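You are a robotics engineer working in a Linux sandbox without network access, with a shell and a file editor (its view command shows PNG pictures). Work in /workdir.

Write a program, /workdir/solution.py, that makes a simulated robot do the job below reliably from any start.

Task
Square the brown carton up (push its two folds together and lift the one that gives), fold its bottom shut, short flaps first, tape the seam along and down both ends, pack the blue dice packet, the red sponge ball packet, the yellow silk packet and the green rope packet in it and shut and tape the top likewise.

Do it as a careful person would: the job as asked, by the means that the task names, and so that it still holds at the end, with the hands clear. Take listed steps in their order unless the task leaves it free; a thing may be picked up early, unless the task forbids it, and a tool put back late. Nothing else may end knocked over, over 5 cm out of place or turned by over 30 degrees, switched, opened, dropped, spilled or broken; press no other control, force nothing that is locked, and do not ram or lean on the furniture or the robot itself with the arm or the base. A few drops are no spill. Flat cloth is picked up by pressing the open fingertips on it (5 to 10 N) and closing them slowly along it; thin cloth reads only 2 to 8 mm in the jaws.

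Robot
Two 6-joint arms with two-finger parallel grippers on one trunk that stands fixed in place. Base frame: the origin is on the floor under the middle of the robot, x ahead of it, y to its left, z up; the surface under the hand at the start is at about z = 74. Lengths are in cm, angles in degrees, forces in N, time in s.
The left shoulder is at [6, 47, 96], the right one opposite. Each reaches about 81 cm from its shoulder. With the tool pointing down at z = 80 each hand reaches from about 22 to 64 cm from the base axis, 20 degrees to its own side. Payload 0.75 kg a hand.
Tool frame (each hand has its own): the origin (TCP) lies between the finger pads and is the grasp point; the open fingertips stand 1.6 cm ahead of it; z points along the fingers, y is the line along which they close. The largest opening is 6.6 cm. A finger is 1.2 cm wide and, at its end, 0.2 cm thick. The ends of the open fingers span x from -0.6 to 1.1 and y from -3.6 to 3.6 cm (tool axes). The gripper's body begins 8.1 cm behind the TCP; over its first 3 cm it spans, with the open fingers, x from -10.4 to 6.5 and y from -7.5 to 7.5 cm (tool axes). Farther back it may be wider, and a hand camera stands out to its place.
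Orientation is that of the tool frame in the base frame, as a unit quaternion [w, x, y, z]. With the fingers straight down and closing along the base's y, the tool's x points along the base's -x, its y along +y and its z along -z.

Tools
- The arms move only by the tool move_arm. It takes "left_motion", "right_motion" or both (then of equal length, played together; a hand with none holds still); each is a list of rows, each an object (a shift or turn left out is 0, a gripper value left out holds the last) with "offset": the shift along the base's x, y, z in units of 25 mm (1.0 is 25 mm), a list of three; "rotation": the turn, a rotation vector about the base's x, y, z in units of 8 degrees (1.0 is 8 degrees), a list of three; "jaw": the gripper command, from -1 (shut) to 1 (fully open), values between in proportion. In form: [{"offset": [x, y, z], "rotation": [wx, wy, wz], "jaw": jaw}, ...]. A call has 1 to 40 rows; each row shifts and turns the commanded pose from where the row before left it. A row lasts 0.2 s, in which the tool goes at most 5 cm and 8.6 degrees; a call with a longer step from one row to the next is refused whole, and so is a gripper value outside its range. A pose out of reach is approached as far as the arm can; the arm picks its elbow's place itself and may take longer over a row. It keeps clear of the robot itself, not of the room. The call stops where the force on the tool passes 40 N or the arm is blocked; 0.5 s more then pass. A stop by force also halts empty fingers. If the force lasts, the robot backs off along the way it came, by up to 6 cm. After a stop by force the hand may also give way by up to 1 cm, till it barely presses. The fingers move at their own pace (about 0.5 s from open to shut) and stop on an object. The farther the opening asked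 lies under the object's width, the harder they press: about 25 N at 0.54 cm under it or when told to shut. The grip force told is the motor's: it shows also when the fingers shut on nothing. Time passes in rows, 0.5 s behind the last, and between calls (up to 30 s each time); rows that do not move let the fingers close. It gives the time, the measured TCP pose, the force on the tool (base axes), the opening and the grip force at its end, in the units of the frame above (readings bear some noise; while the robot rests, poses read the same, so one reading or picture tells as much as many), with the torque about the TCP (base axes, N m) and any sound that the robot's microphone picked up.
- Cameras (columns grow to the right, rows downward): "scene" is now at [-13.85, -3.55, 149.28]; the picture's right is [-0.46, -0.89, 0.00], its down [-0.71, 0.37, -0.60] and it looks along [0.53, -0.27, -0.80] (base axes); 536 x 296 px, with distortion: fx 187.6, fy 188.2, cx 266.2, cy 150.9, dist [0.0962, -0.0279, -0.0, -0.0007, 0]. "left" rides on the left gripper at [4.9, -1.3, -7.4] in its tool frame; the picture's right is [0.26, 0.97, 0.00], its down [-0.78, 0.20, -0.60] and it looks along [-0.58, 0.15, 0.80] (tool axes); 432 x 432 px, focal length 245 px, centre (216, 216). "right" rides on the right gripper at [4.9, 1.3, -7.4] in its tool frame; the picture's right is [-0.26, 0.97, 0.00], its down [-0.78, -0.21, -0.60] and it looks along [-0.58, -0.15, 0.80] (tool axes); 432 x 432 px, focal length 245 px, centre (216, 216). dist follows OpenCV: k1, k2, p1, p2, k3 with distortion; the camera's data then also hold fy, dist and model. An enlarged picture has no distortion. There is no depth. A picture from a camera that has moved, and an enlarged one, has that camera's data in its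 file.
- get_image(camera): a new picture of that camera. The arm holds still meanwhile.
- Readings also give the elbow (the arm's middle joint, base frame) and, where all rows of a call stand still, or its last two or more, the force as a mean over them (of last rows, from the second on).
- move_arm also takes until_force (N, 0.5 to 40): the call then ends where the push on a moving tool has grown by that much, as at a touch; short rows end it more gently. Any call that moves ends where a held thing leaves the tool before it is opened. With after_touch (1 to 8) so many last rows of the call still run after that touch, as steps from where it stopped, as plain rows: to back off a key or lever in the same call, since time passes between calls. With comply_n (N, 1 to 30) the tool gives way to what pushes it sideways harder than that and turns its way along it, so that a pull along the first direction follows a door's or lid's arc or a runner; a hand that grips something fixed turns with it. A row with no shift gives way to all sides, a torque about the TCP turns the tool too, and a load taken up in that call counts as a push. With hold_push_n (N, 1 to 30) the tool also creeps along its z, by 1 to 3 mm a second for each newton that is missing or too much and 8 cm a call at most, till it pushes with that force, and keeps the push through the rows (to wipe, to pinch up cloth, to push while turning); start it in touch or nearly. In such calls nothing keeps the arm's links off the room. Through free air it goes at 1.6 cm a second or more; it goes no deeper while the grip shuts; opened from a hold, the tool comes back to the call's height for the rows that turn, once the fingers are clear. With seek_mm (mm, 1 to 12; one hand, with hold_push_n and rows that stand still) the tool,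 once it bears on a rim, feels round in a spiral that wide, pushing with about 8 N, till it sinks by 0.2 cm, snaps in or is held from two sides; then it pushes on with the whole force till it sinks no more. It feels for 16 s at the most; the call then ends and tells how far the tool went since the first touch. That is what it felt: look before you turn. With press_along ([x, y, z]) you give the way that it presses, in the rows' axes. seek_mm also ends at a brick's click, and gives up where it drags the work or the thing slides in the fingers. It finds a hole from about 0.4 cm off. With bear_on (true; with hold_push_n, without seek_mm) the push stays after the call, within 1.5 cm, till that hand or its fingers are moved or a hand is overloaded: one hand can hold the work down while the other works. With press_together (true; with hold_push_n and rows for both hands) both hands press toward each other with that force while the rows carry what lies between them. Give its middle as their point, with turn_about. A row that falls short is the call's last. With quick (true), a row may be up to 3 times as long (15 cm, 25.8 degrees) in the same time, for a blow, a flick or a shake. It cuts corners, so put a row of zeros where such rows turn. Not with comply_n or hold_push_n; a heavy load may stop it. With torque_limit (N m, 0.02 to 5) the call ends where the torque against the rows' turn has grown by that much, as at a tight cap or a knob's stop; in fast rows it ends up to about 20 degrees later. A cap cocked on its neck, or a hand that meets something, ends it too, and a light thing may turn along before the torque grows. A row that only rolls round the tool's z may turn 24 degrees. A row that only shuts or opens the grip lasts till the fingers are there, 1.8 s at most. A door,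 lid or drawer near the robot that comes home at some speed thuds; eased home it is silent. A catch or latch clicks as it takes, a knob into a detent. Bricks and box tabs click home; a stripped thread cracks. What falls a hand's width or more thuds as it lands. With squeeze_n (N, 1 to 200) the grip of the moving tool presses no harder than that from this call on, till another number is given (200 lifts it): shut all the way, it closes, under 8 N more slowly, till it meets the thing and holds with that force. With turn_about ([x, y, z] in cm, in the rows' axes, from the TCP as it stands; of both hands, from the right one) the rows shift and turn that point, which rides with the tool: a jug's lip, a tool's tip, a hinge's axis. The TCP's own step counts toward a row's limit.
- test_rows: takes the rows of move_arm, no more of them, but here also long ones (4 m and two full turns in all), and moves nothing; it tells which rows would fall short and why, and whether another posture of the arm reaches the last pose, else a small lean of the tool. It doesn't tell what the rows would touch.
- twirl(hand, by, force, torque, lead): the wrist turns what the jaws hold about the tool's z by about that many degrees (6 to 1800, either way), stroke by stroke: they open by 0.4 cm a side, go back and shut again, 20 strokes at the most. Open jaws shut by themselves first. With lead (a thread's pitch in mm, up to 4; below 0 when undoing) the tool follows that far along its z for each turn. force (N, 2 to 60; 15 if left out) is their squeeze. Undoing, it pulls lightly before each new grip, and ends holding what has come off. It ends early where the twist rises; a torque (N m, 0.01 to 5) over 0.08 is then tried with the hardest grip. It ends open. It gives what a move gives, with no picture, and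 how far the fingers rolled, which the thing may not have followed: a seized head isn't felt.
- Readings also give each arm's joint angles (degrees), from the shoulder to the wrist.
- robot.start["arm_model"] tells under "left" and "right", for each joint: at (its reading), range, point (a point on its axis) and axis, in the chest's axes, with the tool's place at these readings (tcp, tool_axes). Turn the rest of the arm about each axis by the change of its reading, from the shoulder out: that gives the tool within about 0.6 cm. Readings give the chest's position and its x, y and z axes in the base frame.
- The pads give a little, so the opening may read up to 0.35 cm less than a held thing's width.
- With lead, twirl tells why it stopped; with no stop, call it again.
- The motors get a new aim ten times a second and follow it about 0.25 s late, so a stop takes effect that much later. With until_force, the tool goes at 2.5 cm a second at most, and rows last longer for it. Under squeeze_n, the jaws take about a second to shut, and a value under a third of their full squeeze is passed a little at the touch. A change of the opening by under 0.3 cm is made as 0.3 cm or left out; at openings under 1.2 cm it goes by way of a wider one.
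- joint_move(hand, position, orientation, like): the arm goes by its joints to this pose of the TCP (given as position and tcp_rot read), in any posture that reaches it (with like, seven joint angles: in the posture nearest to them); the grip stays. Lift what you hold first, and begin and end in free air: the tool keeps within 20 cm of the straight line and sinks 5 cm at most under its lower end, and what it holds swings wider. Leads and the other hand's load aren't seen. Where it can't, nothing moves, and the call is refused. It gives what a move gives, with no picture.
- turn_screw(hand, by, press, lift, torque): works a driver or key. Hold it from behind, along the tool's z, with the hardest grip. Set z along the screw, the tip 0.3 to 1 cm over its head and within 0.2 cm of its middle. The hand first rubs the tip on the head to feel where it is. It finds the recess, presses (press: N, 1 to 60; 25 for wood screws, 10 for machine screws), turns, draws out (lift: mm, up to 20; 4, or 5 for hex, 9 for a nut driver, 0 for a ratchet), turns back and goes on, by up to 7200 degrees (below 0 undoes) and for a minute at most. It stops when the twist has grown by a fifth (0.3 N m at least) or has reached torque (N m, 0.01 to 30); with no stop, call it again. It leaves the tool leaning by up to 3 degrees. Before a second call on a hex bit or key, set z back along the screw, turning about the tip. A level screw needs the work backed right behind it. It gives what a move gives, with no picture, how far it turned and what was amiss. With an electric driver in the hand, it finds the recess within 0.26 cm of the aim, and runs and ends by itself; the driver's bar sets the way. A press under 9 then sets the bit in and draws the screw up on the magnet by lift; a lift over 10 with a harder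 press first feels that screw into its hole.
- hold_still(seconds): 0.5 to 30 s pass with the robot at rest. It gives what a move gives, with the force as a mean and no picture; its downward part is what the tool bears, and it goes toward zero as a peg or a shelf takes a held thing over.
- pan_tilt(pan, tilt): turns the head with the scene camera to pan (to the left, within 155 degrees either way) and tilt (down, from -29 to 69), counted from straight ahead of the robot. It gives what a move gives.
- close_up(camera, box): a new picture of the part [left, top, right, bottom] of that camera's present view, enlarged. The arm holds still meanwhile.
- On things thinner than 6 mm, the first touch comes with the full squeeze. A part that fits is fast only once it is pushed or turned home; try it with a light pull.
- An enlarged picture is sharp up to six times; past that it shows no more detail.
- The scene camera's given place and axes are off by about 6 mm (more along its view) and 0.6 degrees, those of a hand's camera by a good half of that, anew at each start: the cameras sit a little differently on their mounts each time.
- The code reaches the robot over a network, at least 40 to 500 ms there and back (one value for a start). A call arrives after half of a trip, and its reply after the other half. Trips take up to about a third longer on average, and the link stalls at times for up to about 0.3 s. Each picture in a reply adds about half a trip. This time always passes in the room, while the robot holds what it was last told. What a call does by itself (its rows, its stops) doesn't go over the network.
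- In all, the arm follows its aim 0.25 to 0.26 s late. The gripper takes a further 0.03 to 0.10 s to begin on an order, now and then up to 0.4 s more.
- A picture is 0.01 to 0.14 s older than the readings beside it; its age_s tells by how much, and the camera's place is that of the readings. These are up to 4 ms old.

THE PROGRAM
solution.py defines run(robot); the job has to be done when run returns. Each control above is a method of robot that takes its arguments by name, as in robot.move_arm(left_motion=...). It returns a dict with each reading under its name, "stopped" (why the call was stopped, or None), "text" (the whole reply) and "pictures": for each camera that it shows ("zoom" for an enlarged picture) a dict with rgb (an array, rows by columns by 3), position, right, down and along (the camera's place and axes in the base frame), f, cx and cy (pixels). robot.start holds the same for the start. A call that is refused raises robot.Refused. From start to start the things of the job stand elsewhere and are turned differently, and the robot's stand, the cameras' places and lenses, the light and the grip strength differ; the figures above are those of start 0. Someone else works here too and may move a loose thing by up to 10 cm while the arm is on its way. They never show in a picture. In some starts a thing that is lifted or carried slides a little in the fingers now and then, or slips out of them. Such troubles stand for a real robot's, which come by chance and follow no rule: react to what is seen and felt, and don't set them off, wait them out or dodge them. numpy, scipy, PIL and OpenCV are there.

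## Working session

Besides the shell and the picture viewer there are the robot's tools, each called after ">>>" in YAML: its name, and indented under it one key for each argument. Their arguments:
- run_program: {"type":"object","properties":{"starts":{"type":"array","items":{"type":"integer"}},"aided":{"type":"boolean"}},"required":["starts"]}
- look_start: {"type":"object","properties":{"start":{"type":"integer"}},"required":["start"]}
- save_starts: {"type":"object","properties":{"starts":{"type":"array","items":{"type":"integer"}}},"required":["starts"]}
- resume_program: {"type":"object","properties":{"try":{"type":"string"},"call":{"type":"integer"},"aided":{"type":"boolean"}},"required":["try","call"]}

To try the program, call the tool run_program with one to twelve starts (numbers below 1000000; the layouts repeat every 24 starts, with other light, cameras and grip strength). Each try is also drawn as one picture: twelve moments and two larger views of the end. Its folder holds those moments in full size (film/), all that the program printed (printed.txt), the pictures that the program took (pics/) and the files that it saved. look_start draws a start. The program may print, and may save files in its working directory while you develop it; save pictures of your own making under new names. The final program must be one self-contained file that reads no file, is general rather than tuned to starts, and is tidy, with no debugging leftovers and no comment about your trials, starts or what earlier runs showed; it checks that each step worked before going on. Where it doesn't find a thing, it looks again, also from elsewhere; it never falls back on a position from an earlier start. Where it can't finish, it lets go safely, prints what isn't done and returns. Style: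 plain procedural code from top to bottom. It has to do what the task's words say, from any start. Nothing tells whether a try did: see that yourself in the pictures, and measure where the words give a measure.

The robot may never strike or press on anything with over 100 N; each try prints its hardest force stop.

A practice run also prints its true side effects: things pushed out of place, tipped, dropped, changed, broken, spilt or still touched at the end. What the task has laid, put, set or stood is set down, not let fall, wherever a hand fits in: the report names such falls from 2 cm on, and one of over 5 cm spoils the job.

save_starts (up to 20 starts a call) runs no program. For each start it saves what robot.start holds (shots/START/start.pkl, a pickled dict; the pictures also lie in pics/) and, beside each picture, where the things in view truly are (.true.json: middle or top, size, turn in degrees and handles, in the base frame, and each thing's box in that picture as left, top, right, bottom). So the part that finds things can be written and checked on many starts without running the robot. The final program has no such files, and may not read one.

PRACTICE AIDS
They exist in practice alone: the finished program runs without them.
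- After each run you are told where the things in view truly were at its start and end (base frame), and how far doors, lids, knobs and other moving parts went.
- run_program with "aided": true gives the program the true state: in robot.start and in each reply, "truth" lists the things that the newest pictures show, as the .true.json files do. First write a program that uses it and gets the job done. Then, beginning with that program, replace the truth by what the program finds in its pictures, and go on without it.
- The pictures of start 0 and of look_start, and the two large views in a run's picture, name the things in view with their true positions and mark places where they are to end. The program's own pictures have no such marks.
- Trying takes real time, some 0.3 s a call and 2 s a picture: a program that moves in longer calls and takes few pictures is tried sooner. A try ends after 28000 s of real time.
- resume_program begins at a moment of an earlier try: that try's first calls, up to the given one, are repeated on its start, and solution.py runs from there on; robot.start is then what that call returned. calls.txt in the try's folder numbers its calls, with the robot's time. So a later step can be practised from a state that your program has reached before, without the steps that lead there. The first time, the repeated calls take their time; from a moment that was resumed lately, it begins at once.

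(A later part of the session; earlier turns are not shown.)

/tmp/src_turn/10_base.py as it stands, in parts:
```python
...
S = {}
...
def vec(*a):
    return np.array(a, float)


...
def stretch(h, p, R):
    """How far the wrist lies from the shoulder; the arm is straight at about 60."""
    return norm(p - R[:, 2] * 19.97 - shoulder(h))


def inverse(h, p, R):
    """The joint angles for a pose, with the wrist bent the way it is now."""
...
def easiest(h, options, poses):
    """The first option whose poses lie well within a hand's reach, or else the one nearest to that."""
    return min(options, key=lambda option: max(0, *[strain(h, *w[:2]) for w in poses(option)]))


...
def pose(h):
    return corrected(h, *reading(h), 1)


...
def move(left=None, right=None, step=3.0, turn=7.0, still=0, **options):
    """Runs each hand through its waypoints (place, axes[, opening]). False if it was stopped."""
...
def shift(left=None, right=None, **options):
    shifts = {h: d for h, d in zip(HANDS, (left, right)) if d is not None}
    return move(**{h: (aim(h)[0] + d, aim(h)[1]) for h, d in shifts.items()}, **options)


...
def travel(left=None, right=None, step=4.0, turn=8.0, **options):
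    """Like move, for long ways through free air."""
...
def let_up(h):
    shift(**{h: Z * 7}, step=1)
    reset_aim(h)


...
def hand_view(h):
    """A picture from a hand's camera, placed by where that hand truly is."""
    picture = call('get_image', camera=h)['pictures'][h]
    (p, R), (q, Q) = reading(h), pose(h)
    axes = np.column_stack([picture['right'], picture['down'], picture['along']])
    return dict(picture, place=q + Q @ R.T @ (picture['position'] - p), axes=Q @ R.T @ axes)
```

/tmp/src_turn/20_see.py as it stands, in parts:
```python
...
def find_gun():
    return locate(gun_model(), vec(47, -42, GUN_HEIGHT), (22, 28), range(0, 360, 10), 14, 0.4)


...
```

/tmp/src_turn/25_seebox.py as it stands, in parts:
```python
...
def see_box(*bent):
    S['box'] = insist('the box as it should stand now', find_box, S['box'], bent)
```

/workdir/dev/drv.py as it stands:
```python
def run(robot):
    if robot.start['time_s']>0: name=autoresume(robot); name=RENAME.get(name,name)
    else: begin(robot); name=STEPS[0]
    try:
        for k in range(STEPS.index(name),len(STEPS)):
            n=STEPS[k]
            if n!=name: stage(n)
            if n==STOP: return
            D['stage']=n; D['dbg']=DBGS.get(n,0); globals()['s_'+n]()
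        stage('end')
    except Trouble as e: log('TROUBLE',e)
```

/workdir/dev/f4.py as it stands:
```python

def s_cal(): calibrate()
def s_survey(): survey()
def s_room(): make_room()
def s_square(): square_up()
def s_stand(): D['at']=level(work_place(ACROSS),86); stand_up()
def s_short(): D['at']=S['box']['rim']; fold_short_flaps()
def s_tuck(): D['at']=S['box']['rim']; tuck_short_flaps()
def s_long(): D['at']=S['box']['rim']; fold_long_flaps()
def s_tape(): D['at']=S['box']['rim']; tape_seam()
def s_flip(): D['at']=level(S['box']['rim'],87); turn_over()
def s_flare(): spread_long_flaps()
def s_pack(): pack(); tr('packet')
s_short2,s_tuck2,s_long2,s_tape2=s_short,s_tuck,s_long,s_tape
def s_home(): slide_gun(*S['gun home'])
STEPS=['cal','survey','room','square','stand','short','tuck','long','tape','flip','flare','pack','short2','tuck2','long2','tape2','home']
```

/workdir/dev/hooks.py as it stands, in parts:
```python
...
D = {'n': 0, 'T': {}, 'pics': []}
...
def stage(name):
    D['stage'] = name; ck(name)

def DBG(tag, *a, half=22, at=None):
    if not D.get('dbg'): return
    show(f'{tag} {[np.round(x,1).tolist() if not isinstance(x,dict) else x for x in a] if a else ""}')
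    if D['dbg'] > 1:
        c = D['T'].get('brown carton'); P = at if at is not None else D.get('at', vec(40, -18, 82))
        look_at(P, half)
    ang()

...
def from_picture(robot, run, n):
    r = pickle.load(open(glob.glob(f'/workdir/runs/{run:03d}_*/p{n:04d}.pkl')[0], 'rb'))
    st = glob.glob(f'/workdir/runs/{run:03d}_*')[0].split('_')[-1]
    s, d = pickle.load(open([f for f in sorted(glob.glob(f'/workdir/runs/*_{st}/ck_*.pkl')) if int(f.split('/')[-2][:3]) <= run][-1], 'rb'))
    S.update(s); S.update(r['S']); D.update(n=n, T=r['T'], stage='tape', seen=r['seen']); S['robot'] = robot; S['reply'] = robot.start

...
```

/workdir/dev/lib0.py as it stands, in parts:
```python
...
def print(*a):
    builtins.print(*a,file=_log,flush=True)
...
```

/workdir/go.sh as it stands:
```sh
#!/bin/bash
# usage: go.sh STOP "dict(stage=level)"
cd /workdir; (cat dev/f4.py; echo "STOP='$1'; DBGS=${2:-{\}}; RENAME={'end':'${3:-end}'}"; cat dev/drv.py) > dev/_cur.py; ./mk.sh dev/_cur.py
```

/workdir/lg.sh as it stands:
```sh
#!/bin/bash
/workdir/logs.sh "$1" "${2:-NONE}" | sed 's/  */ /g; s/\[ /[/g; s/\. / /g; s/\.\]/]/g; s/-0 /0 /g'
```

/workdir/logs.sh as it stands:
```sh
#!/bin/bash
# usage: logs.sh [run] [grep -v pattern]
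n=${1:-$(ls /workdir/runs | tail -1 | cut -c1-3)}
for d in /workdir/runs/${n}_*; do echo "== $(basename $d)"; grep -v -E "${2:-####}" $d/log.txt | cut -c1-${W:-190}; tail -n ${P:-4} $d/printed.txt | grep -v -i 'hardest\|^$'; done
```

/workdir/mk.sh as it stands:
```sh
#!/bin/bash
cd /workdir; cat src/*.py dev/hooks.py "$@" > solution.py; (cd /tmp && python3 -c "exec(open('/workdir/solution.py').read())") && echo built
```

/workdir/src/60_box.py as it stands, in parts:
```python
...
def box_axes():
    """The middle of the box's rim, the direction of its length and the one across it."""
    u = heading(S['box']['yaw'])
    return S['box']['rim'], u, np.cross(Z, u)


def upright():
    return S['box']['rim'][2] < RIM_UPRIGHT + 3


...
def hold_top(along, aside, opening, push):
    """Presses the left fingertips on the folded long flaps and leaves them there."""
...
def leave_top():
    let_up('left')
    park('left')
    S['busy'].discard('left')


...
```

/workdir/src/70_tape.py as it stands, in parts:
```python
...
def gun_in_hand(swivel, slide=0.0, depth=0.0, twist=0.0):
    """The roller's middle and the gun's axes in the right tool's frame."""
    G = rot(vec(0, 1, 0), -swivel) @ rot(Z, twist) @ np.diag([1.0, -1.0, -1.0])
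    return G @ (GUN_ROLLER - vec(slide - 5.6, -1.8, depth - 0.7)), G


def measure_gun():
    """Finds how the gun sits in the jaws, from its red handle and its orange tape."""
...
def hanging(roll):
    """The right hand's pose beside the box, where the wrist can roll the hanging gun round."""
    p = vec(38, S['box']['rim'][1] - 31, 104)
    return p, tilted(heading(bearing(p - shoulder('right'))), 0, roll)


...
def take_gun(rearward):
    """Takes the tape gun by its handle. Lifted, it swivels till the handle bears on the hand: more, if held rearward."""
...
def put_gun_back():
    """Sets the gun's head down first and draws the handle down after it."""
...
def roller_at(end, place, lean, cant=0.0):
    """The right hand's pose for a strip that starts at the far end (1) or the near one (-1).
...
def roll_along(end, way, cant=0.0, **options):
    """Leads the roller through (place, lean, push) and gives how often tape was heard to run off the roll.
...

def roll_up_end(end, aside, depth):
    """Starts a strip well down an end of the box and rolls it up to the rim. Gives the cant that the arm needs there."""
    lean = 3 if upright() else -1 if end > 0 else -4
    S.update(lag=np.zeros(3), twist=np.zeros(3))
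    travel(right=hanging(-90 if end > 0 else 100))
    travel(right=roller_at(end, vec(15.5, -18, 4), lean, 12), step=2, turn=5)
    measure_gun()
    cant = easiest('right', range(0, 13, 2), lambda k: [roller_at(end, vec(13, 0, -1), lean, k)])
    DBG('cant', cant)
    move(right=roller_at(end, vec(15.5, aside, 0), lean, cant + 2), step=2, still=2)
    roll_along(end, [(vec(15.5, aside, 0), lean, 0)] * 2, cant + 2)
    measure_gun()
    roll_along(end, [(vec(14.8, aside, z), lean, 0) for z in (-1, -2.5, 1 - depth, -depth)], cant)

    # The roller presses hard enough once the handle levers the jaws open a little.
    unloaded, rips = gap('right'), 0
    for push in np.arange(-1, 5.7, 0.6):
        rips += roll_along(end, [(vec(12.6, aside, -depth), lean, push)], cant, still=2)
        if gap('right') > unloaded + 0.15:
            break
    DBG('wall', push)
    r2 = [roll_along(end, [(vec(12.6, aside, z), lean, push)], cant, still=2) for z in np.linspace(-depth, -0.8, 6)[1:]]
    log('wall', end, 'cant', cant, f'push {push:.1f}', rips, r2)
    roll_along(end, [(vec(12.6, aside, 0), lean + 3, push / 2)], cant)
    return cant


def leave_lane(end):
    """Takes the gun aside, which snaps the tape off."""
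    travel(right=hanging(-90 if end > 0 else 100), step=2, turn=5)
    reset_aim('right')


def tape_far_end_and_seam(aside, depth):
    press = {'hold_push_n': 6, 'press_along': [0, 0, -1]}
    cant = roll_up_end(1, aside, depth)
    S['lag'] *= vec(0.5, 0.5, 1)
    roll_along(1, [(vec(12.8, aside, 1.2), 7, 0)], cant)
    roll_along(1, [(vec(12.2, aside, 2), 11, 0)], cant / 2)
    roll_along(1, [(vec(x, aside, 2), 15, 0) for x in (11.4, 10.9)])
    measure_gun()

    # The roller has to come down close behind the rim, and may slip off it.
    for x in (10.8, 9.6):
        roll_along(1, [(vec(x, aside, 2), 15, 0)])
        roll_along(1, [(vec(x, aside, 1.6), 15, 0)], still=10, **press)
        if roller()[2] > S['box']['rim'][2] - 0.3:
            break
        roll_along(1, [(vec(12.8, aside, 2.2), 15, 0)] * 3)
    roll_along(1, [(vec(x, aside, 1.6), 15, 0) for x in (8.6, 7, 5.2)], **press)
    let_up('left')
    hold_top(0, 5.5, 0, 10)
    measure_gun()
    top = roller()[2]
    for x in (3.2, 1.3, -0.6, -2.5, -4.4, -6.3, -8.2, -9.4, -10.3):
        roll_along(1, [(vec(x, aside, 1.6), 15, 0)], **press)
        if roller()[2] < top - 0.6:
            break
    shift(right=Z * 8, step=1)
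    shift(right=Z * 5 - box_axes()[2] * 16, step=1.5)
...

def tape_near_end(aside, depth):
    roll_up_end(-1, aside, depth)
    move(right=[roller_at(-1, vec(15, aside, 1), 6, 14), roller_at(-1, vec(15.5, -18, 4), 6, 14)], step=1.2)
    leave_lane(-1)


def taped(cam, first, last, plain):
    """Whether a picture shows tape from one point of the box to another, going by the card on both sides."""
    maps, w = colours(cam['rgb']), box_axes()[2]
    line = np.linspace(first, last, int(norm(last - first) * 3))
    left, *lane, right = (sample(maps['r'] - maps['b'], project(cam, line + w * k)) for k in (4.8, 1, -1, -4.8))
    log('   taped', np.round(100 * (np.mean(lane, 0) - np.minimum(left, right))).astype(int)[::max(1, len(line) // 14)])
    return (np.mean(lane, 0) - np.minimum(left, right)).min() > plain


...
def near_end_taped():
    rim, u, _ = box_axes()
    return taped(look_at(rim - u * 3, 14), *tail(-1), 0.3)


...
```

```bash
cd /workdir; python3 - <<'E'
p='src/70_tape.py'; s=open(p).read()
a=s.index("    roll_along(1, [(vec(12.8, aside, 1.2), 7, 0)], cant)"); b=s.index("    let_up('left')\n    hold_top(0, 5.5")
s=s[:a]+'''    roll_along(1, [(vec(12.4, aside, 1.5), 7, 0)], cant)
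    roll_along(1, [(vec(11.6, aside, 3), 11, 0)], cant / 2)
    roll_along(1, [(vec(10.8, aside, 4), 15, 0)])
    measure_gun()

    # The roller may slip off while it presses the tape on the rim, so it is set down a second time behind that.
    for x in (10.7, 9):
        roll_along(1, [(vec(x, aside, z), 15, 0) for z in (4.5, 3.3, 2.3)])
        roll_along(1, [(vec(x, aside, 1.6), 15, 0)], still=9, **press)
        if x > 10:
            roll_along(1, [(vec(x, aside, 5), 15, 0)])
    roll_along(1, [(vec(x, aside, 1.6), 15, 0) for x in (8, 6.8, 5.2)], **press)
'''+s[b:]
open(p,'w').write(s)
E
./go.sh end "dict(tape=1,tape2=1)"
```

```text
built
```

>>> resume_program:
  try: "115_start4"
  call: 311
  aided: true

```text
start 4: the program crashed; ended at 2181 s after 923 calls; force stops 8, the hardest at 52 N; side effects: post gun is still touched; picture: runs/117_start4/film.png
truly, at the start (base frame, cm): blue dice packet middle [50.9, 4.5, 76.0], turned 3.0 degrees; brown carton inside top [34.7, -18.7, 81.8], turned -8.0 degrees; red sponge ball packet middle [45.3, 11.0, 76.5], turned -2.0 degrees; yellow silk packet middle [50.3, 17.6, 75.8], turned 2.0 degrees; green rope packet middle [46.2, 23.8, 76.3], turned -3.0 degrees; brown carton left bottom flap middle [30.7, -22.3, 74.8], turned to 0.0 degrees (shut 90.0, open 0.0); brown carton front bottom flap middle [34.1, -23.1, 74.2], turned to 0.0 degrees (shut 90.0, open 0.0); brown carton left wall middle [31.8, -13.9, 74.8], turned to 2.0 degrees (shut 90.0, open 0.0); brown carton back bottom flap middle [49.0, -25.1, 75.1], turned to 0.0 degrees (shut 90.0, open 0.0); brown carton back wall middle [50.2, -16.3, 75.1], turned to 178.0 degrees (shut 90.0, open 0.0); brown carton left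 top flap middle [33.0, -5.4, 74.8], turned to 0.0 degrees (shut 90.0, open 0.0); brown carton front top flap middle [36.5, -5.5, 74.2], turned to 0.0 degrees (shut 90.0, open 0.0); brown carton back top flap middle [51.3, -7.5, 75.1], turned to 0.0 degrees (shut 90.0, open 0.0); red tape gun middle [44.4, -43.8, 76.9], turned 17.0 degrees; stock tray middle [48.3, 14.0, 74.6], turned 0.0 degrees; carton leaflet middle [74.7, -12.8, 87.3], turned -89.0 degrees
truly, at the end (base frame, cm): brown carton middle [33.8, -14.3, 79.2], turned -168.0 degrees; blue dice packet middle [38.6, -8.8, 76.1], turned 1.0 degrees; brown carton front top flap middle [33.8, -14.2, 88.1], turned to 2.4 degrees (shut 90.0, open 0.0); red tape gun middle [46.3, -3.9, 94.5], turned 21.0 degrees; brown carton left top flap middle [39.6, -5.2, 84.0], turned to 88.9 degrees (shut 90.0, open 0.0); brown carton back top flap middle [31.6, -2.2, 86.6], turned to 53.2 degrees (shut 90.0, open 0.0); brown carton right top flap middle [25.2, -8.3, 84.1], turned to 86.5 degrees (shut 90.0, open 0.0); brown carton front bottom flap middle [33.1, -10.6, 74.2], turned to 90.0 degrees (shut 90.0, open 0.0); brown carton left bottom flap middle [39.6, -5.2, 74.5], turned to 89.7 degrees (shut 90.0, open 0.0); brown carton back wall middle [31.0, 0.8, 79.2], turned to 89.1 degrees (shut 90.0, open 0.0); brown carton right wall middle [21.5, -9.0, 79.2], turned to 90.9 degrees (shut 90.0, open 0.0); stock tray middle [48.9, 17.8, 74.6], turned -2.0 degrees; carton leaflet middle [74.7, -12.8, 87.3], turned -89.0 degrees
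truly, parts that move: brown carton left bottom flap turns from 90 (shut) to 0 (open) degrees: 0 at the start, 0 to 101.3 on the way, 89.7 at the end; brown carton front bottom flap turns from 90 (shut) to 0 (open) degrees: 0 at the start, 0 to 91.2 on the way, 90 at the end; brown carton left wall turns from 90 (shut) to 0 (open) degrees: 2 at the start, 2 to 91.1 on the way, 90.9 at the end; brown carton back bottom flap turns from 90 (shut) to 0 (open) degrees: 0 at the start, 0 to 90.9 on the way, 90 at the end; brown carton back wall turns from 90 (shut) to 0 (open) degrees: 178 at the start, 88.9 to 178 on the way, 89.1 at the end; brown carton left top flap turns from 90 (shut) to 0 (open) degrees: 0 at the start, 0 to 146.5 on the way, 88.9 at the end; brown carton front top flap turns from 90 (shut) to 0 (open) degrees: 0 at the start, -3.5 to 19.1 on the way, 2.4 at the end; brown carton back top flap turns from 90 (shut) to 0 (open) degrees: 0 at the start, -1.5 to 90.6 on the way, 53.2 at the end
Traceback (most recent call last):
  File "solution.py", line 1941, in run
    D['stage']=n; D['dbg']=DBGS.get(n,0); globals()['s_'+n]()
                                          ~~~~~~~~~~~~~~~~~^^
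  File "solution.py", line 1925, in s_tape
    def s_tape(): D['at']=S['box']['rim']; tape_seam()
                                           ~~~~~~~~~^^
  File "solution.py", line 1534, in tape_seam
    lay(aside, depth)
    ~~~^^^^^^^^^^^^^^
  File "solution.py", line 1471, in tape_far_end_and_seam
    let_up('left')
    ~~~~~~^^^^^^^^
  File "solution.py", line 291, in let_up
    reset_aim(h)
    ~~~~~~~~~^^^
  File "solution.py", line 315, in reset_aim
    call('joint_move', hand=h, position=p.tolist(), orientation=[w, x, y, z],
    ~~~~^^^^^^^^^^^^^^^^^^^^^^^^^^^^^^^^^^^^^^^^^^^^^^^^^^^^^^^^^^^^^^^^^^^^^
  File "solution.py", line 1846, in call
    r = _call1(name, **args)
  File "solution.py", line 1766, in call
    r = _call0(name, **args)
  File "solution.py", line 1725, in call
    r = getattr(S['robot'], name)(**args)
Refused: it found no way there; nothing moved
```

```bash
cd /workdir; ./lg.sh 117 '] A |\] \[|seat|rim t=|cant \[|wall \[' | cut -c1-150 | head -90
```

```text
== 117_start4
[311] 115_start4 tape 0.17
[314] gun [45.5 -50.8 76.9] 17 err [1.2 0.5] 0
[320] gripped t=614.3 | l p[35 -17.3 93.8] e[0.8 -1.3 0.3] a5.9 F[2.2 -6.3 20.7] g6.56 | r p[40.4 -54.2 76 ] e[0 -0.3 0.1] a1.6 F[-2.8 -1 4.9] g1.97
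[320] A bbf=90 btf=4 bw=89 fbf=91 ftf=-2 lbf=100 ltf=0 lw=91 rbf=109 rtf=0 rw=91 [38.1, -24.7, 86.6] -10.0 90
[321] gun_lies_at True
[327] A bbf=90 btf=4 bw=89 fbf=91 ftf=-2 lbf=100 ltf=0 lw=91 rbf=109 rtf=0 rw=91 [38.1, -24.7, 86.6] -10.0 90
[361] A bbf=90 btf=3 bw=89 fbf=91 ftf=-1 lbf=100 ltf=0 lw=91 rbf=109 rtf=0 rw=91 [38.1, -24.8, 86.6] -10.0 90
[371] wall 1 cant 0 push 4.4 0 [0, 1, 1, 0, 1]
[437] >> heard: snap
[443] laid t=776.9 | l p[40.8 -11.2 94 ] e[0.2 -0.3 -0.6] a1.8 F[0.1 0.5 11.8] g0.0 | r p[40.6 -54.2 76.1] e[0 -0.1 -0.1] a0.3 F[0.3 -0.5 5.8] g1.9
[443] A bbf=91 btf=4 bw=89 fbf=91 ftf=0 lbf=97 ltf=0 lw=91 rbf=102 rtf=0 rw=91 [38.1, -24.6, 86.6] -10.0 90
[454] taped [80 84 88 87 85 81 83 87 89 87 84 87 80 85 89 86]
[458] taped [31 30 30 29 28 24 24 19 22 18 20]
[458] far_end_and_seam_taped True
[471] gun [46.2 -50.9 76.9] 16 err [1.3 0.5] 0
[477] gripped t=856.3 | l p[40.8 -17.1 93.8] e[0.5 -0.8 -0.7] a4.4 F[1.2 -1.5 21.1] g6.58 | r p[39.2 -54.7 76 ] e[-0.4 0.2 -0.2] a0.8 F[-8.3 1.6 4 ] g
[477] A bbf=91 btf=2 bw=89 fbf=91 ftf=0 lbf=97 ltf=0 lw=91 rbf=97 rtf=0 rw=91 [38.0, -24.8, 86.6] -10.0 90
[478] gun_lies_at True
[483] >> right row 18 (row 18: joint 5 at its end ; short by 0.9 cm and 1.0 degrees)
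[484] A bbf=91 btf=2 bw=89 fbf=91 ftf=0 lbf=97 ltf=0 lw=91 rbf=97 rtf=0 rw=91 [38.0, -24.8, 86.6] -10.0 90
[485] >> right row 8 (row 8: joint 5 at its end ; short by 1.0 cm and 1.0 degrees)
[486] >> right row 2 (row 2: joint 5 at its end ; short by 0.5 cm and 1.0 degrees)
[488] >> right row 2 (row 2: joint 5 at its end ; short by 0.7 cm and 1.0 degrees)
[491] >> right row 3 (row 3: joint 5 at its end ; short by 0.6 cm and 1.0 degrees)
[522] A bbf=91 btf=2 bw=89 fbf=91 ftf=0 lbf=97 ltf=0 lw=91 rbf=97 rtf=0 rw=91 [38.0, -24.8, 86.6] -10.0 90
[529] >> right row 2 (row 2: joint 5 at its end ; short by 0.5 cm and 0.0 degrees)
[531] >> right row 2 (row 2: joint 5 at its end ; short by 0.7 cm and 2.0 degrees)
[532] wall -1 cant 12 push 5.6 0 [0, 0, 0, 0, 0]
[533] >> right row 1 (row 1: joint 5 at its end ; short by 0.4 cm and 1.0 degrees)
[535] >> right row 2 (row 2: joint 5 at its end ; short by 1.2 cm and 1.0 degrees)
[540] laid t=940.7 | l p[41.8 -16.6 93.7] e[1.4 -0.4 -0.8] a4.9 F[0.4 0.8 21.6] g6.56 | r p[40.4 -56.2 77.4] e[1 -1.4 1.2] a11.0 F[-0.1 -0.6 3.1] g1.9
[540] A bbf=91 btf=2 bw=89 fbf=91 ftf=-1 lbf=101 ltf=0 lw=91 rbf=97 rtf=0 rw=91 [50.8, -25.0, 86.6] 11.0 90
[552] taped [0 2 -1 3 0 2 11 1 3 -7 2]
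[552] near_end_taped False
[565] gun [48.5 -54.4 76.9] 4 err [1.4 0.4] 0
[571] gripped t=1005.6 | l p[50.8 -16.3 93.7] e[0.6 -0.6 -1.1] a5.4 F[-4.5 4 24.6] g6.58 | r p[40.9 -56.3 76 ] e[1 -1.1 1 ] a10.4 F[4.1 -0.8 4.4] g1.9
[571] A bbf=91 btf=2 bw=89 fbf=91 ftf=0 lbf=101 ltf=0 lw=91 rbf=97 rtf=0 rw=91 [50.8, -25.1, 86.6] 11.0 90
[572] gun_lies_at False
[574] >> right row 2 (row 2: joint 6 at its end ; short by 0.7 cm and 5.0 degrees)
[575] >> right row 8 (row 8: joint 6 at its end ; short by 1.0 cm and 1.0 degrees)
[578] gun [48.8 -55.5 76.9] 353 err [1.4 0.4] -1
[584] gripped t=1033.6 | l p[50.8 -16.4 93.6] e[0.5 -0.8 -1.1] a6.1 F[-6.5 6.9 25.7] g6.58 | r p[40.9 -56.4 76.1] e[0.2 -0.1 1 ] a1.6 F[1.7 -0.2 4.8] 
[584] A bbf=91 btf=2 bw=89 fbf=91 ftf=0 lbf=101 ltf=0 lw=91 rbf=98 rtf=0 rw=91 [50.8, -25.0, 86.6] 11.0 90
[585] gun_lies_at True
[591] A bbf=91 btf=2 bw=89 fbf=91 ftf=0 lbf=101 ltf=0 lw=91 rbf=98 rtf=0 rw=91 [50.8, -25.1, 86.6] 11.0 90
[629] A bbf=91 btf=2 bw=89 fbf=91 ftf=0 lbf=101 ltf=0 lw=91 rbf=99 rtf=0 rw=91 [50.8, -25.0, 86.6] 11.0 90
[639] wall -1 cant 10 push 5.6 0 [1, 1, 0, 0, 0]
[642] >> heard: snap
[647] laid t=1119.2 | l p[51 -16.4 93.6] e[0.7 -0.8 -1.1] a6.5 F[-1.2 2.1 24.9] g6.58 | r p[41.3 -56.3 77.6] e[0.2 0.1 1.4] a1.7 F[1.2 0.4 4 ] g1.92
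[647] A bbf=91 btf=2 bw=89 fbf=91 ftf=0 lbf=101 ltf=0 lw=91 rbf=100 rtf=0 rw=91 [50.9, -25.0, 86.6] 11.0 90
[658] taped [74 59 58 69 62 68 57 51 64 68 72]
[658] near_end_taped True
[658] #### ck flip t=1141.3
[669] STOP row 6 (left hand): at 40 N call move
[670] STOP row 11 (left hand): at 40 N call move
[686] STOP row 4 (left hand): at 40 N call move
[693] #### ck flare t=1211.1
[711] #### ck pack t=1242.3
[733] green [46.3 24.6 76.3] 0 err [0.1 0.8] 3
[735] left sees green [46.3 24.4 76.3] -2 err [0.1 0.6] 1
[739] left sees green [46.6 24.7 76.3] -3 err [0.4 0.9] 0
[757] green [30 0.2 75.7] 117 err [0.1 0.4] 1
[759] right sees green [30 -0.2 75.7] 117 err [0.1 0 ] 1
[763] right sees green [30 -0.2 75.7] 117 err [0.1 0 ] 1
[774] STOP row 7 (right hand): at 48 N call move
[781] yellow [50.3 18.3 75.8] 4 err [0 0.7] 2
[783] left sees yellow [50.7 18.3 75.8] 3 err [0.4 0.7] 1
[787] left sees yellow [50.7 18.4 75.8] 3 err [0.4 0.8] 1
[805] yellow [29.7 0.6 75.2] 117 err [0.2 0.3] 1
[807] right sees yellow [29.6 0.3 75.2] 117 err [0.1 0 ] 1
[811] right sees yellow NOT FOUND
[815] yellow [24.7 -5.9 75.2] 122 err [0.3 0.2] 2
[817] right sees yellow [24.7 -6.2 75.2] 121 err [0.3 -0.1] 1
[821] right sees yellow [24.7 -6.2 75.2] 120 err [0.3 -0.1] 0
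[824] >> right row 1 (row 1: the arm would meet the robot's body; short by 0.7 cm and 0.0 degrees)
[833] STOP row 4 (right hand): at 40 N call move
[840] red [45.6 11.5 76.5] 3 err [0.3 1 ] 8
[842] left sees red [45.6 11.1 76.5] -6 err [0.3 0.6] -1
[846] left sees red [45.7 10.9 76.5] -6 err [0.4 0.4] -1
[864] red [29.9 0.2 75.9] 118 err [0.2 0.4] 0
[866] right sees red [29.8 -0.2 75.9] 119 err [0.1 0 ] 1
[870] right sees red [29.9 -0.2 75.9] 118 err [0.2 0 ] 0
[890] blue [51.2 5.2 76 ] 4 err [0.3 0.7] 1
[892] left sees blue [51.3 5.2 76 ] 3 err [0.4 0.7] 0
[896] left sees blue [51.5 5.1 76 ] 4 err [0.6 0.6] 1
[914] blue [29.9 0.2 75.4] 119 err [0.1 0.3] 1
[916] right sees blue [29.9 -0.1 75.4] 118 err [0.1 0 ] 0
[920] right sees blue [29.9 -0.2 75.4] 118 err [0.1 -0.1] 0
[931] STOP row 7 (right hand): at 52 N call move
```

View /workdir/runs/117_start4/film.png

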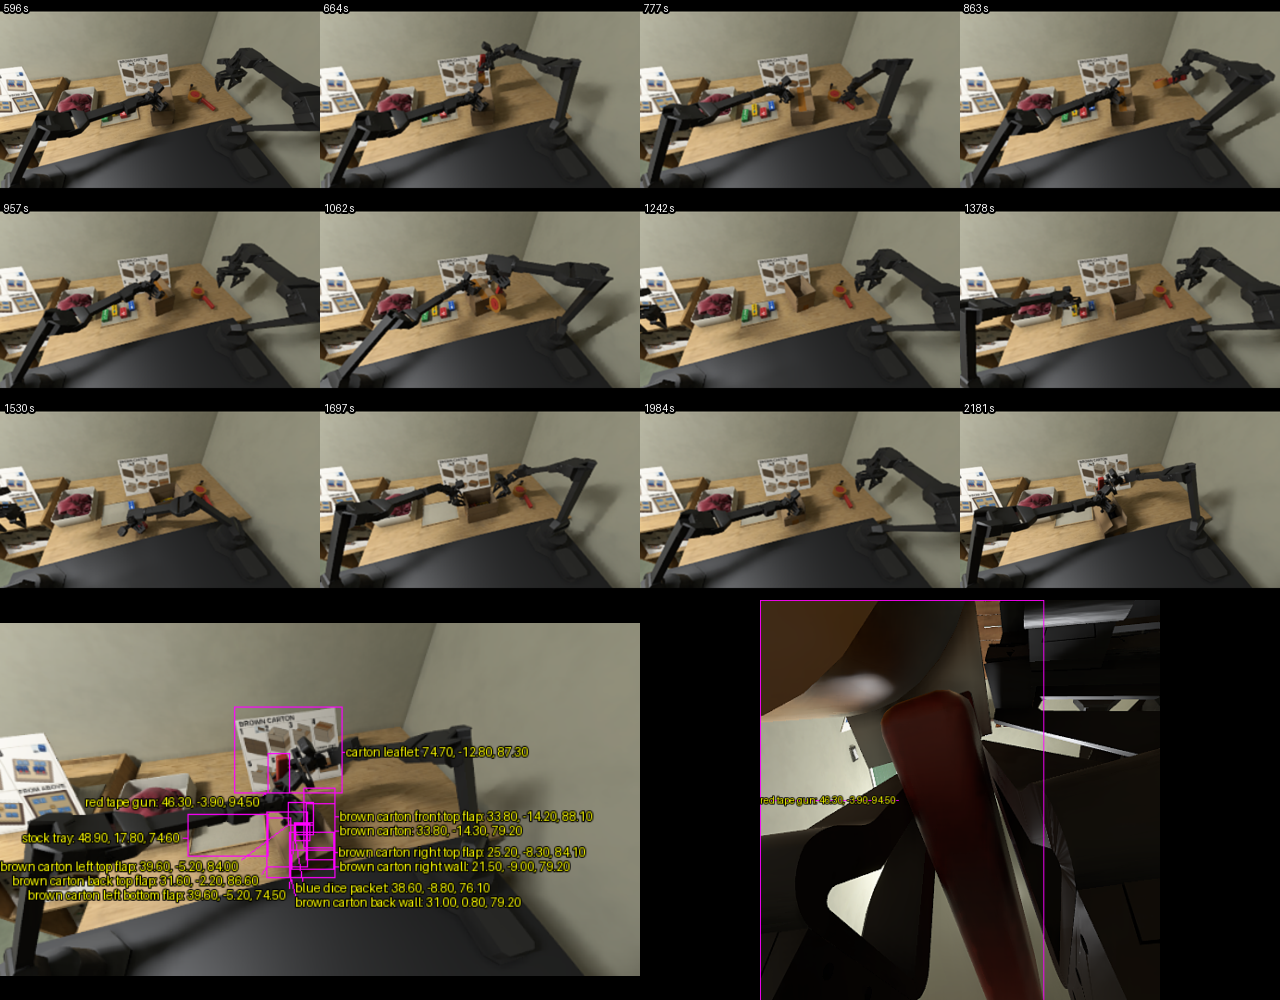

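```bash
cd /workdir; ./lg.sh 117 '] A ' | sed -n '/\[371\] wall/,/\[437\]/p' | cut -c1-110 | sed -n '2,16p'; ./lg.sh 117 '] A ' | sed -n '/\[478\]/,/\[540\]/p' | cut -c1-130; echo;  ./lg.sh 117 '] A ' | sed -n '/\[591\]/,/\[642\]/p' | cut -c1-130
```

```text
[373] [12.6 -0.4 0 ] 2 e[10.7 0.7 1.6] T[11.2 2 1.3] l6 c5 q67 sw41 pry-2 g1.94 b[0 -0.1] -10 F[0 -3 -4] L21 R
[375] [12.4 -0.4 1.5] 7 e[11.6 0.3 2 ] T[11.9 1.5 1.7] l7 c5 q67 sw41 pry-1 g1.94 b[0 -0.1] -10 F[-14 -7 -11] 
[377] [11.6 -0.4 3 ] 11 e[11.8 -0.3 2.2] T[12.1 0.8 1.8] l10 c3 q66 sw40 pry-2 g1.93 b[0 -0.1] -10 F[19 9 1] L
[379] [10.8 -0.4 4 ] 15 e[10.8 -0.1 3.7] T[11 0.8 3.3] l14 c3 q62 sw40 pry-1 g1.93 b[0 -0.1] -10 F[17 9 2] L22
[380] seat [37 -0.3 -1.4 -3.5] 60 true tilt 90 est 89.7
[382] [10.7 -0.4 4.5] 15 e[10.5 -0.2 4.1] T[10.4 0.6 3.9] l13 c3 q63 sw40 pry-2 g1.93 b[0 -0.1] -10 F[1 1 -10]
[384] [10.7 -0.4 3.3] 15 e[10.8 -0.4 3.6] T[10.6 0.6 3.3] l13 c3 q62 sw40 pry-1 g1.93 b[0 -0.1] -10 F[13 9 2] 
[386] [10.7 -0.4 2.3] 15 e[10.6 -0.4 2.4] T[10.5 0.6 2.2] l13 c3 q61 sw40 pry-2 g1.93 b[0 -0.1] -10 F[14 10 1]
[388] [10.7 -0.4 1.6] 15 e[12.4 -0.7 0.9] T[12.2 0.2 0.5] l16 c3 q56 sw40 pry-1 g1.93 b[0 -0.1] -10 F[11 5 3] 
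[390] [10.7 -0.4 5 ] 15 e[9.8 -0.4 3.8] T[9.6 0.7 3.5] l12 c4 q62 sw40 pry-1 g1.93 b[0 -0.2] -10 F[-11 -8 -11]
[392] [9 -0.4 4.5] 15 e[8.9 -0.4 3.3] T[8.5 1 3 ] l11 c3 q62 sw41 pry-1 g1.93 b[0 -0.2] -10 F[15 10 1] L22 
[394] [9 -0.4 3.3] 15 e[8.8 -0.5 2.7] T[8.5 0.7 2.4] l12 c3 q60 sw41 pry-1 g1.93 b[0 -0.2] -10 F[14 10 0] L22 
[396] [9 -0.4 2.3] 15 e[8.9 -0.6 2 ] T[8.6 0.7 1.7] l12 c3 q60 sw41 pry-1 g1.93 b[0 -0.2] -10 F[15 10 1] L20 
[398] [9 -0.4 1.6] 15 e[9.2 0 1.9] T[8.7 0.9 1.6] l14 c4 q56 sw40 pry-1 g1.92 b[0 -0.1] -10 F[11 6 7] L21 R
[400] [8 -0.4 1.6] 15 e[8.9 -0.2 1.9] T[8.4 0.7 1.5] l14 c4 q56 sw40 pry-1 g1.92 b[0 -0.1] -10 F[11 7 4] L21 
[478] gun_lies_at True
[483] >> right row 18 (row 18: joint 5 at its end ; short by 0.9 cm and 1.0 degrees)
[484] seat [47 -2.4 -1.1 1.8] 114 true tilt 68 est 67.9
[484] cant [12] t=872.2 | l p[40.8 -17.1 93.8] e[0.5 -0.8 -0.7] a4.5 F[-0.3 1.8 20.9] g6.58 | r p[16.7 -36.5 115.4] e[0 0 0] a0.0 
[484] A bbf=91 btf=2 bw=89 fbf=91 ftf=0 lbf=97 ltf=0 lw=91 rbf=97 rtf=0 rw=91 [38.0, -24.8, 86.6] -10.0 90
[485] >> right row 8 (row 8: joint 5 at its end ; short by 1.0 cm and 1.0 degrees)
[486] >> right row 2 (row 2: joint 5 at its end ; short by 0.5 cm and 1.0 degrees)
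[487] [15.5 -0.4 0 ] -4 e[-15.2 -2.2 0.3] T[-14.7 -2 0.7] l5 c15 q125 sw47 pry2 g1.94 b[-0.1 -0.1] -10 F[-2 -10 -10] L22 
[488] >> right row 2 (row 2: joint 5 at its end ; short by 0.7 cm and 1.0 degrees)
[489] [15.5 -0.4 0 ] -4 e[-15.3 -1.5 0.1] T[-15 -1.3 0.6] l5 c15 q125 sw47 pry2 g1.94 b[-0.1 -0.1] -10 F[-3 -12 -11] L21 
[490] seat [49.3 -2.3 -1.5 2.6] 81 true tilt 74 est 77.1
[491] >> right row 3 (row 3: joint 5 at its end ; short by 0.6 cm and 1.0 degrees)
[492] [14.8 -0.4 -1 ] -4 e[-14.9 -1.2 -0.5] T[-14.7 -0.6 0 ] l5 c14 q126 sw47 pry2 g1.94 b[-0.1 -0.1] -10 F[-1 -11 -11] L20 
[494] [14.8 -0.4 -2.5] -4 e[-15.1 1.6 -3 ] T[-14.9 2 -2.5] l3 c12 q125 sw48 pry2 g1.94 b[-0.1 -0.1] -10 F[-3 -12 -9] L21 
[496] [14.8 -0.4 -4.5] -4 e[-15 0.6 -5.3] T[-14.8 1.2 -4.8] l3 c13 q120 sw47 pry2 g1.94 b[-0.1 -0.1] -10 F[4 16 0] L21 
[498] [14.8 -0.4 -5.5] -4 e[-14.9 0.1 -5.7] T[-14.8 0.7 -5.1] l3 c14 q118 sw47 pry2 g1.94 b[-0.1 -0.1] -10 F[3 16 -2] L20 
[500] [12.6 -0.4 -5.5] -4 e[-13.8 -0.1 -5.5] T[-13.7 0.5 -5 ] l4 c14 q117 sw47 pry2 g1.94 b[-0.1 -0.1] -10 F[2 15 0] L20 
[502] [12.6 -0.4 -5.5] -4 e[-12.9 -0.3 -5.5] T[-12.8 0.2 -5 ] l4 c14 q117 sw47 pry2 g1.94 b[-0.1 -0.1] -10 F[2 10 -2] L20 
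[504] [12.6 -0.4 -5.5] -4 e[-12.7 -0.5 -5.6] T[-12.5 -0.1 -5.1] l3 c14 q117 sw48 pry2 g1.94 b[-0.1 -0.1] -10 F[0 3 -6] L21 
[506] [12.6 -0.4 -5.5] -4 e[-12.6 -0.2 -5.3] T[-12.6 0.2 -4.8] l2 c14 q117 sw47 pry2 g1.94 b[-0.1 -0.1] -10 F[-3 -6 -8] L20 
[508] [12.6 -0.4 -5.5] -4 e[-12.2 -0.3 -5.2] T[-12.5 0.3 -4.8] l1 c15 q117 sw47 pry1 g1.94 b[-0.1 -0.1] -10 F[-6 -10 -10] L20 
[510] [12.6 -0.4 -5.5] -4 e[-11.8 -0.1 -5.5] T[-12.5 0.6 -5.1] l-1 c14 q117 sw47 pry0 g1.93 b[-0.1 -0.1] -10 F[-7 -12 -10] L21 
[512] [12.6 -0.4 -5.5] -4 e[-11.1 0 -5.5] T[-12.6 0.6 -5.2] l-3 c15 q117 sw47 pry-2 g1.94 b[-0.1 -0.1] -10 F[-8 -12 -10] L21 
[514] [12.6 -0.4 -5.5] -4 e[-10.8 0 -5.6] T[-12.4 0.7 -5.3] l-4 c15 q118 sw47 pry-3 g1.94 b[-0.1 -0.1] -10 F[-8 -11 -10] L20 
[516] [12.6 -0.4 -5.5] -4 e[-10.5 0 -5.7] T[-12.6 0.7 -5.5] l-6 c14 q118 sw47 pry-4 g1.96 b[-0.1 -0.1] -10 F[-10 -12 -10] L21 
[518] [12.6 -0.4 -5.5] -4 e[-10.4 0.1 -5.5] T[-12.6 0.7 -5.3] l-7 c14 q118 sw47 pry-4 g1.97 b[-0.1 -0.1] -10 F[-12 -12 -11] L21 
[520] [12.6 -0.4 -5.5] -4 e[-10.3 0.1 -5.6] T[-12.5 0.8 -5.2] l-8 c14 q119 sw46 pry-4 g1.98 b[-0.1 -0.1] -10 F[-14 -12 -8] L21 
[522] [12.6 -0.4 -5.5] -4 e[-9.8 0.3 -5.6] T[-12.7 1 -5.3] l-11 c14 q119 sw47 pry-6 g2.06 b[-0.1 -0.1] -10 F[-14 -14 -10] L20 
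[522] wall [5.6] t=910.5 | l p[40.9 -17.1 93.8] e[0.5 -0.8 -0.7] a4.6 F[-0.9 3.4 20.2] g6.58 | r p[26.5 -21.3 107.1] e[-1.9 1 -0.1
[522] A bbf=91 btf=2 bw=89 fbf=91 ftf=0 lbf=97 ltf=0 lw=91 rbf=97 rtf=0 rw=91 [38.0, -24.8, 86.6] -10.0 90
[524] [12.6 -0.4 -4.6] -4 e[-9.4 0.2 -4.7] T[-12.7 0.9 -4.4] l-11 c14 q121 sw47 pry-7 g2.11 b[0 -0.1] -10 F[-15 -12 -12] L20 
[526] [12.6 -0.4 -3.6] -4 e[-9.3 0.2 -3.7] T[-12.6 0.8 -3.4] l-11 c14 q123 sw47 pry-7 g2.14 b[0 -0.1] -10 F[-15 -12 -11] L20 
[528] [12.6 -0.4 -2.7] -4 e[-9.2 0.2 -2.7] T[-12.6 0.8 -2.4] l-11 c14 q125 sw47 pry-7 g2.15 b[0 -0.1] -10 F[-16 -12 -13] L20 
[529] >> right row 2 (row 2: joint 5 at its end ; short by 0.5 cm and 0.0 degrees)
[530] [12.6 -0.4 -1.7] -4 e[-9.2 0 -2.5] T[-12.5 0.7 -2.1] l-11 c15 q126 sw47 pry-7 g2.15 b[0 -0.1] -10 F[-13 -8 -12] L20 
[531] >> right row 2 (row 2: joint 5 at its end ; short by 0.7 cm and 2.0 degrees)
[532] [12.6 -0.4 -0.8] -4 e[-8.8 -0.2 -2.3] T[-12.6 0.7 -2 ] l-12 c14 q126 sw47 pry-8 g2.22 b[0 -0.1] -10 F[-12 -3 -11] L20 
[532] wall -1 cant 12 push 5.6 0 [0, 0, 0, 0, 0]
[533] >> right row 1 (row 1: joint 5 at its end ; short by 0.4 cm and 1.0 degrees)
[534] [12.6 -0.4 0 ] -1 e[-8.7 -0.2 -2.3] T[-12.4 0.8 -1.9] l-11 c15 q126 sw46 pry-7 g2.24 b[0.1 -0.1] -10 F[-10 1 -8] L21 
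[535] >> right row 2 (row 2: joint 5 at its end ; short by 1.2 cm and 1.0 degrees)
[540] laid t=940.7 | l p[41.8 -16.6 93.7] e[1.4 -0.4 -0.8] a4.9 F[0.4 0.8 21.6] g6.56 | r p[40.4 -56.2 77.4] e[1 -1.4 1.2] a11.0 F

[591] seat [48.5 -2.2 -0.8 1.4] 94 true tilt 67 est 67.2
[591] cant [10] t=1048.2 | l p[50.8 -16.4 93.6] e[0.5 -0.8 -1.1] a6.2 F[-1.9 3.1 25 ] g6.58 | r p[35.8 -44 116.9] e[0.7 0 0.5] a2.
[591] A bbf=91 btf=2 bw=89 fbf=91 ftf=0 lbf=101 ltf=0 lw=91 rbf=98 rtf=0 rw=91 [50.8, -25.1, 86.6] 11.0 90
[594] [15.5 -0.9 0 ] -4 e[-15.6 -0.7 0.7] T[-15.2 -0.8 0.8] l2 c13 q115 sw49 pry1 g2.16 b[9.6 -2.3] 11 F[-8 -7 -11] L24 
[596] [15.5 -0.9 0 ] -4 e[-15.4 -0.6 0.6] T[-15 -0.7 0.7] l3 c13 q115 sw49 pry1 g2.16 b[9.6 -2.3] 11 F[2 2 2] L25 
[597] seat [49.1 -2.4 -1 1.7] 97 true tilt 77 est 77.6
[599] [14.8 -0.9 -1 ] -4 e[-14.9 -0.7 -0.9] T[-14.7 -1 -0.6] l3 c11 q115 sw49 pry1 g2.16 b[9.6 -2.3] 11 F[-4 -3 -3] L25 
[601] [14.8 -0.9 -2.5] -4 e[-14.5 -0.8 -2.3] T[-14.3 -1 -2.1] l3 c10 q112 sw49 pry1 g2.16 b[9.6 -2.3] 11 F[3 2 2] L26 
[603] [14.8 -0.9 -5 ] -4 e[-14.7 -1.1 -5.4] T[-14.5 -1.3 -5.1] l3 c10 q107 sw49 pry1 g2.16 b[9.6 -2.3] 11 F[7 6 0] L24 
[605] [14.8 -0.9 -6 ] -4 e[-14.8 -1 -6.1] T[-14.5 -1.2 -5.8] l3 c10 q106 sw49 pry1 g2.16 b[9.6 -2.3] 11 F[7 5 -1] L24 
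[607] [12.6 -0.9 -6 ] -4 e[-14.1 -0.9 -6 ] T[-13.8 -1.1 -5.7] l3 c11 q105 sw49 pry1 g2.16 b[9.6 -2.3] 11 F[-10 -6 -8] L24 
[609] [12.6 -0.9 -6 ] -4 e[-13.2 -0.8 -6 ] T[-13.1 -1.1 -5.8] l3 c11 q105 sw49 pry1 g2.16 b[9.6 -2.3] 11 F[-9 -7 -7] L25 
[611] [12.6 -0.9 -6 ] -4 e[-12.7 -0.7 -6.2] T[-12.7 -0.9 -6 ] l2 c10 q106 sw49 pry0 g2.16 b[9.6 -2.3] 11 F[-10 -7 -10] L24 
[613] [12.6 -0.9 -6 ] -4 e[-12.4 -0.6 -6.1] T[-12.4 -0.8 -5.9] l1 c10 q106 sw49 pry0 g2.16 b[9.6 -2.3] 11 F[-13 -8 -9] L24 
[615] [12.6 -0.9 -6 ] -4 e[-12 -0.5 -6.1] T[-12.5 -0.6 -5.9] l-1 c11 q107 sw48 pry-1 g2.16 b[9.6 -2.3] 11 F[-13 -8 -9] L24 
[617] [12.6 -0.9 -6 ] -4 e[-11.4 -0.6 -6.1] T[-12.4 -0.8 -6.1] l-2 c10 q107 sw49 pry-3 g2.16 b[9.6 -2.3] 11 F[-13 -7 -9] L24 
[619] [12.6 -0.9 -6 ] -4 e[-10.9 -0.6 -6.1] T[-12.6 -0.5 -6.2] l-4 c11 q108 sw48 pry-4 g2.08 b[9.6 -2.3] 11 F[-14 -7 -9] L25 
[621] [12.6 -0.9 -6 ] -4 e[-10.9 -0.5 -6.2] T[-12.7 -0.4 -6.2] l-6 c11 q108 sw48 pry-5 g2.08 b[9.6 -2.3] 11 F[-17 -7 -10] L24 
[623] [12.6 -0.9 -6 ] -4 e[-10.8 -0.4 -6.2] T[-12.7 -0.4 -6.2] l-7 c10 q109 sw48 pry-5 g2.09 b[9.6 -2.3] 11 F[-19 -8 -10] L24 
[625] [12.6 -0.9 -6 ] -4 e[-10.6 -0.3 -6.2] T[-12.5 -0.5 -6.2] l-8 c10 q110 sw49 pry-5 g2.11 b[9.6 -2.3] 11 F[-20 -9 -10] L24 
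[627] [12.6 -0.9 -6 ] -4 e[-9.8 -0.3 -6.1] T[-12.5 -0.3 -6.1] l-10 c10 q112 sw48 pry-7 g2.24 b[9.6 -2.3] 11 F[-22 -9 -12] L24 
[629] [12.6 -0.9 -6 ] -4 e[-9.3 -0.3 -6.1] T[-12.4 -0.5 -6 ] l-11 c10 q112 sw48 pry-8 g2.32 b[9.6 -2.3] 11 F[-26 -9 -11] L25 
[629] wall [5.6] t=1085.5 | l p[50.9 -16.4 93.6] e[0.6 -0.8 -1.1] a6.4 F[-0.5 2.3 24.9] g6.59 | r p[39.5 -25.4 107 ] e[-1 0.8 0.1]
[629] A bbf=91 btf=2 bw=89 fbf=91 ftf=0 lbf=101 ltf=0 lw=91 rbf=99 rtf=0 rw=91 [50.8, -25.0, 86.6] 11.0 90
[631] [12.6 -0.9 -5 ] -4 e[-9.2 -0.2 -5.1] T[-12.6 0.1 -4.9] l-12 c12 q114 sw47 pry-9 g2.33 b[9.7 -2.3] 11 F[-23 -8 -12] L24 R
[633] [12.6 -0.9 -3.9] -4 e[-9 -0.2 -3.9] T[-12.5 0.1 -3.7] l-12 c12 q116 sw47 pry-9 g2.36 b[9.7 -2.3] 11 F[-24 -9 -14] L24 R
[635] [12.6 -0.9 -2.9] -4 e[-8.7 -0.7 -2.9] T[-12.7 0.1 -2.6] l-13 c13 q118 sw46 pry-9 g2.38 b[9.7 -2.3] 11 F[-22 -9 -14] L24 
[637] [12.6 -0.9 -1.8] -4 e[-8.7 -0.7 -1.8] T[-12.5 0.2 -1.4] l-12 c13 q120 sw46 pry-9 g2.40 b[9.7 -2.3] 11 F[-22 -9 -14] L24 
[639] [12.6 -0.9 -0.8] -4 e[-8.6 -0.7 -0.5] T[-12.5 0.3 -0.1] l-12 c13 q123 sw46 pry-9 g2.40 b[9.7 -2.3] 11 F[-22 -9 -13] L26 
[639] wall -1 cant 10 push 5.6 0 [1, 1, 0, 0, 0]
[641] [12.6 -0.9 0 ] -1 e[-9.9 -1.5 -0.4] T[-12.4 -0.3 0 ] l-10 c13 q125 sw45 pry-6 g2.21 b[9.7 -2.3] 11 F[13 11 3] L24 R
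[642] >> heard: snap
```

```bash
cd /workdir; cat > /tmp/k.py <<'E'
exec(open('/workdir/dev/off.py').read())
S['reply']={'right_joint angles':[0,0,0,0,0,50,0],'left_joint angles':[0,0,0,0,0,50,0]}
for rimz in (91.6,):
  for x,y in ((39,-17),(43,-17),(43,-22),(47,-17)):
    for yaw in (-10,10,25):
      o=[]
      for sw in (45,55,65,75,88):
        S['box']=dict(rim=vec(x,y,rimz),yaw=yaw); S['grip']=gun_in_hand(sw,-min(4.5,(sw-45)/5.5))
        o.append('/'.join(f"{inverse('right',*roller_at(-1,vec(12.6,0,-1),l,8))[4]:.0f}" for l in (-4,4,11)))
      print(x,y,yaw,o, f"{stretch('right',*roller_at(-1,vec(12.6,0,-1),4,8)):.0f}")
E
python3 /tmp/k.py
```

```text
39 -17 -10 ['131/134/137', '125/129/133', '119/123/128', '111/115/120', '97/102/107'] 50
39 -17 10 ['120/123/127', '116/121/125', '112/118/124', '107/113/120', '98/105/112'] 49
39 -17 25 ['110/114/118', '108/113/119', '107/113/120', '104/111/119', '99/108/116'] 49
43 -17 -10 ['132/136/141', '126/131/136', '120/125/131', '111/117/123', '98/103/110'] 52
43 -17 10 ['118/123/128', '115/120/127', '111/118/126', '106/114/122', '98/106/115'] 51
43 -17 25 ['107/112/117', '106/112/119', '105/113/121', '103/112/121', '99/109/118'] 51
43 -22 -10 ['126/130/133', '122/126/130', '117/121/126', '109/114/120', '97/103/109'] 50
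43 -22 10 ['115/118/122', '112/117/122', '109/115/122', '105/112/120', '98/106/114'] 49
43 -22 25 ['104/108/112', '103/109/114', '103/110/117', '102/110/118', '100/109/117'] 50
47 -17 -10 ['133/139/148', '127/134/144', '121/128/138', '112/120/128', '98/106/113'] 54
47 -17 10 ['117/123/129', '114/121/129', '111/120/129', '106/116/126', '98/108/118'] 53
47 -17 25 ['105/111/117', '104/112/120', '104/113/123', '102/113/125', '100/111/123'] 54
```

```bash
cd /workdir; python3 - <<'E'
p='src/70_tape.py'; s=open(p).read()
a=s.index("def roll_up_end"); b=s.index("    # The roller presses hard enough")
s=s[:a]+'''def roll_up_end(end, aside, depth):
    """Starts a strip well down an end of the box and rolls it up to the rim. Gives the cant that the arm needs there."""
    lean = 3 if upright() else -1 if end > 0 else -4
    height = 0 if end > 0 else -2
    S.update(lag=np.zeros(3), twist=np.zeros(3))
    travel(right=hanging(-90 if end > 0 else 100))
    travel(right=roller_at(end, vec(15.5, -18, height + 2), lean, 12), step=2, turn=5)
    measure_gun()
    cant = easiest('right', range(0, 11, 2), lambda k: [roller_at(end, vec(13, 0, -1), lean, k)])
    DBG('cant', cant)
    move(right=roller_at(end, vec(15.5, aside, height), lean, cant + 2), step=2, still=2)
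    roll_along(end, [(vec(15.5, aside, height), lean, 0)] * 2, cant + 2)
    measure_gun()
    roll_along(end, [(vec(14.8, aside, z), lean, 0) for z in (height - 1, -3.5, 1 - depth, -depth)], cant)

'''+s[b:]
s=s.replace('''    roll_along(end, [(vec(12.6, aside, 0), lean + 3, push / 2)], cant)
    return cant''','''    return lean, push, cant''')
s=s.replace('''    cant = roll_up_end(1, aside, depth)
''','''    lean, push, cant = roll_up_end(1, aside, depth)
    roll_along(1, [(vec(12.6, aside, 0), lean + 3, push / 2)], cant)
''')
a=s.index("def tape_near_end"); b=s.index("def taped")
s=s[:a]+'''def tape_near_end(aside, depth):
    _, u, w = box_axes()
    push = roll_up_end(-1, aside, depth)[1]
    shift(right=-u * (push + 3) - Z * 0.5, step=1)
    shift(right=-w * 18, step=1.5)
    leave_lane(-1)


'''+s[b:]
s=s.replace("Gives the cant that the arm needs there.","Gives the lean, push and cant there.")
open(p,'w').write(s)
E
cat > dev/x1.py <<'E'
def run(robot):
    from_picture(robot,117,454); D['dbg']=1; S['box']['strip']=True
    hold_top(1,0,6.6,18); see_box(); take_gun(5); DBG('x',at=pose('right')[0]); hand_view('right')
    tape_near_end(-0.4,5.5); put_gun_back(); leave_top(); see_box(); near_end_taped(); find_gun(); stage('flip')
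E
ls runs/117_start4/p045*; ./mk.sh dev/x1.py
```

```text
runs/117_start4/p0453.pkl
runs/117_start4/p0454.pkl
runs/117_start4/p0456.pkl
built
```

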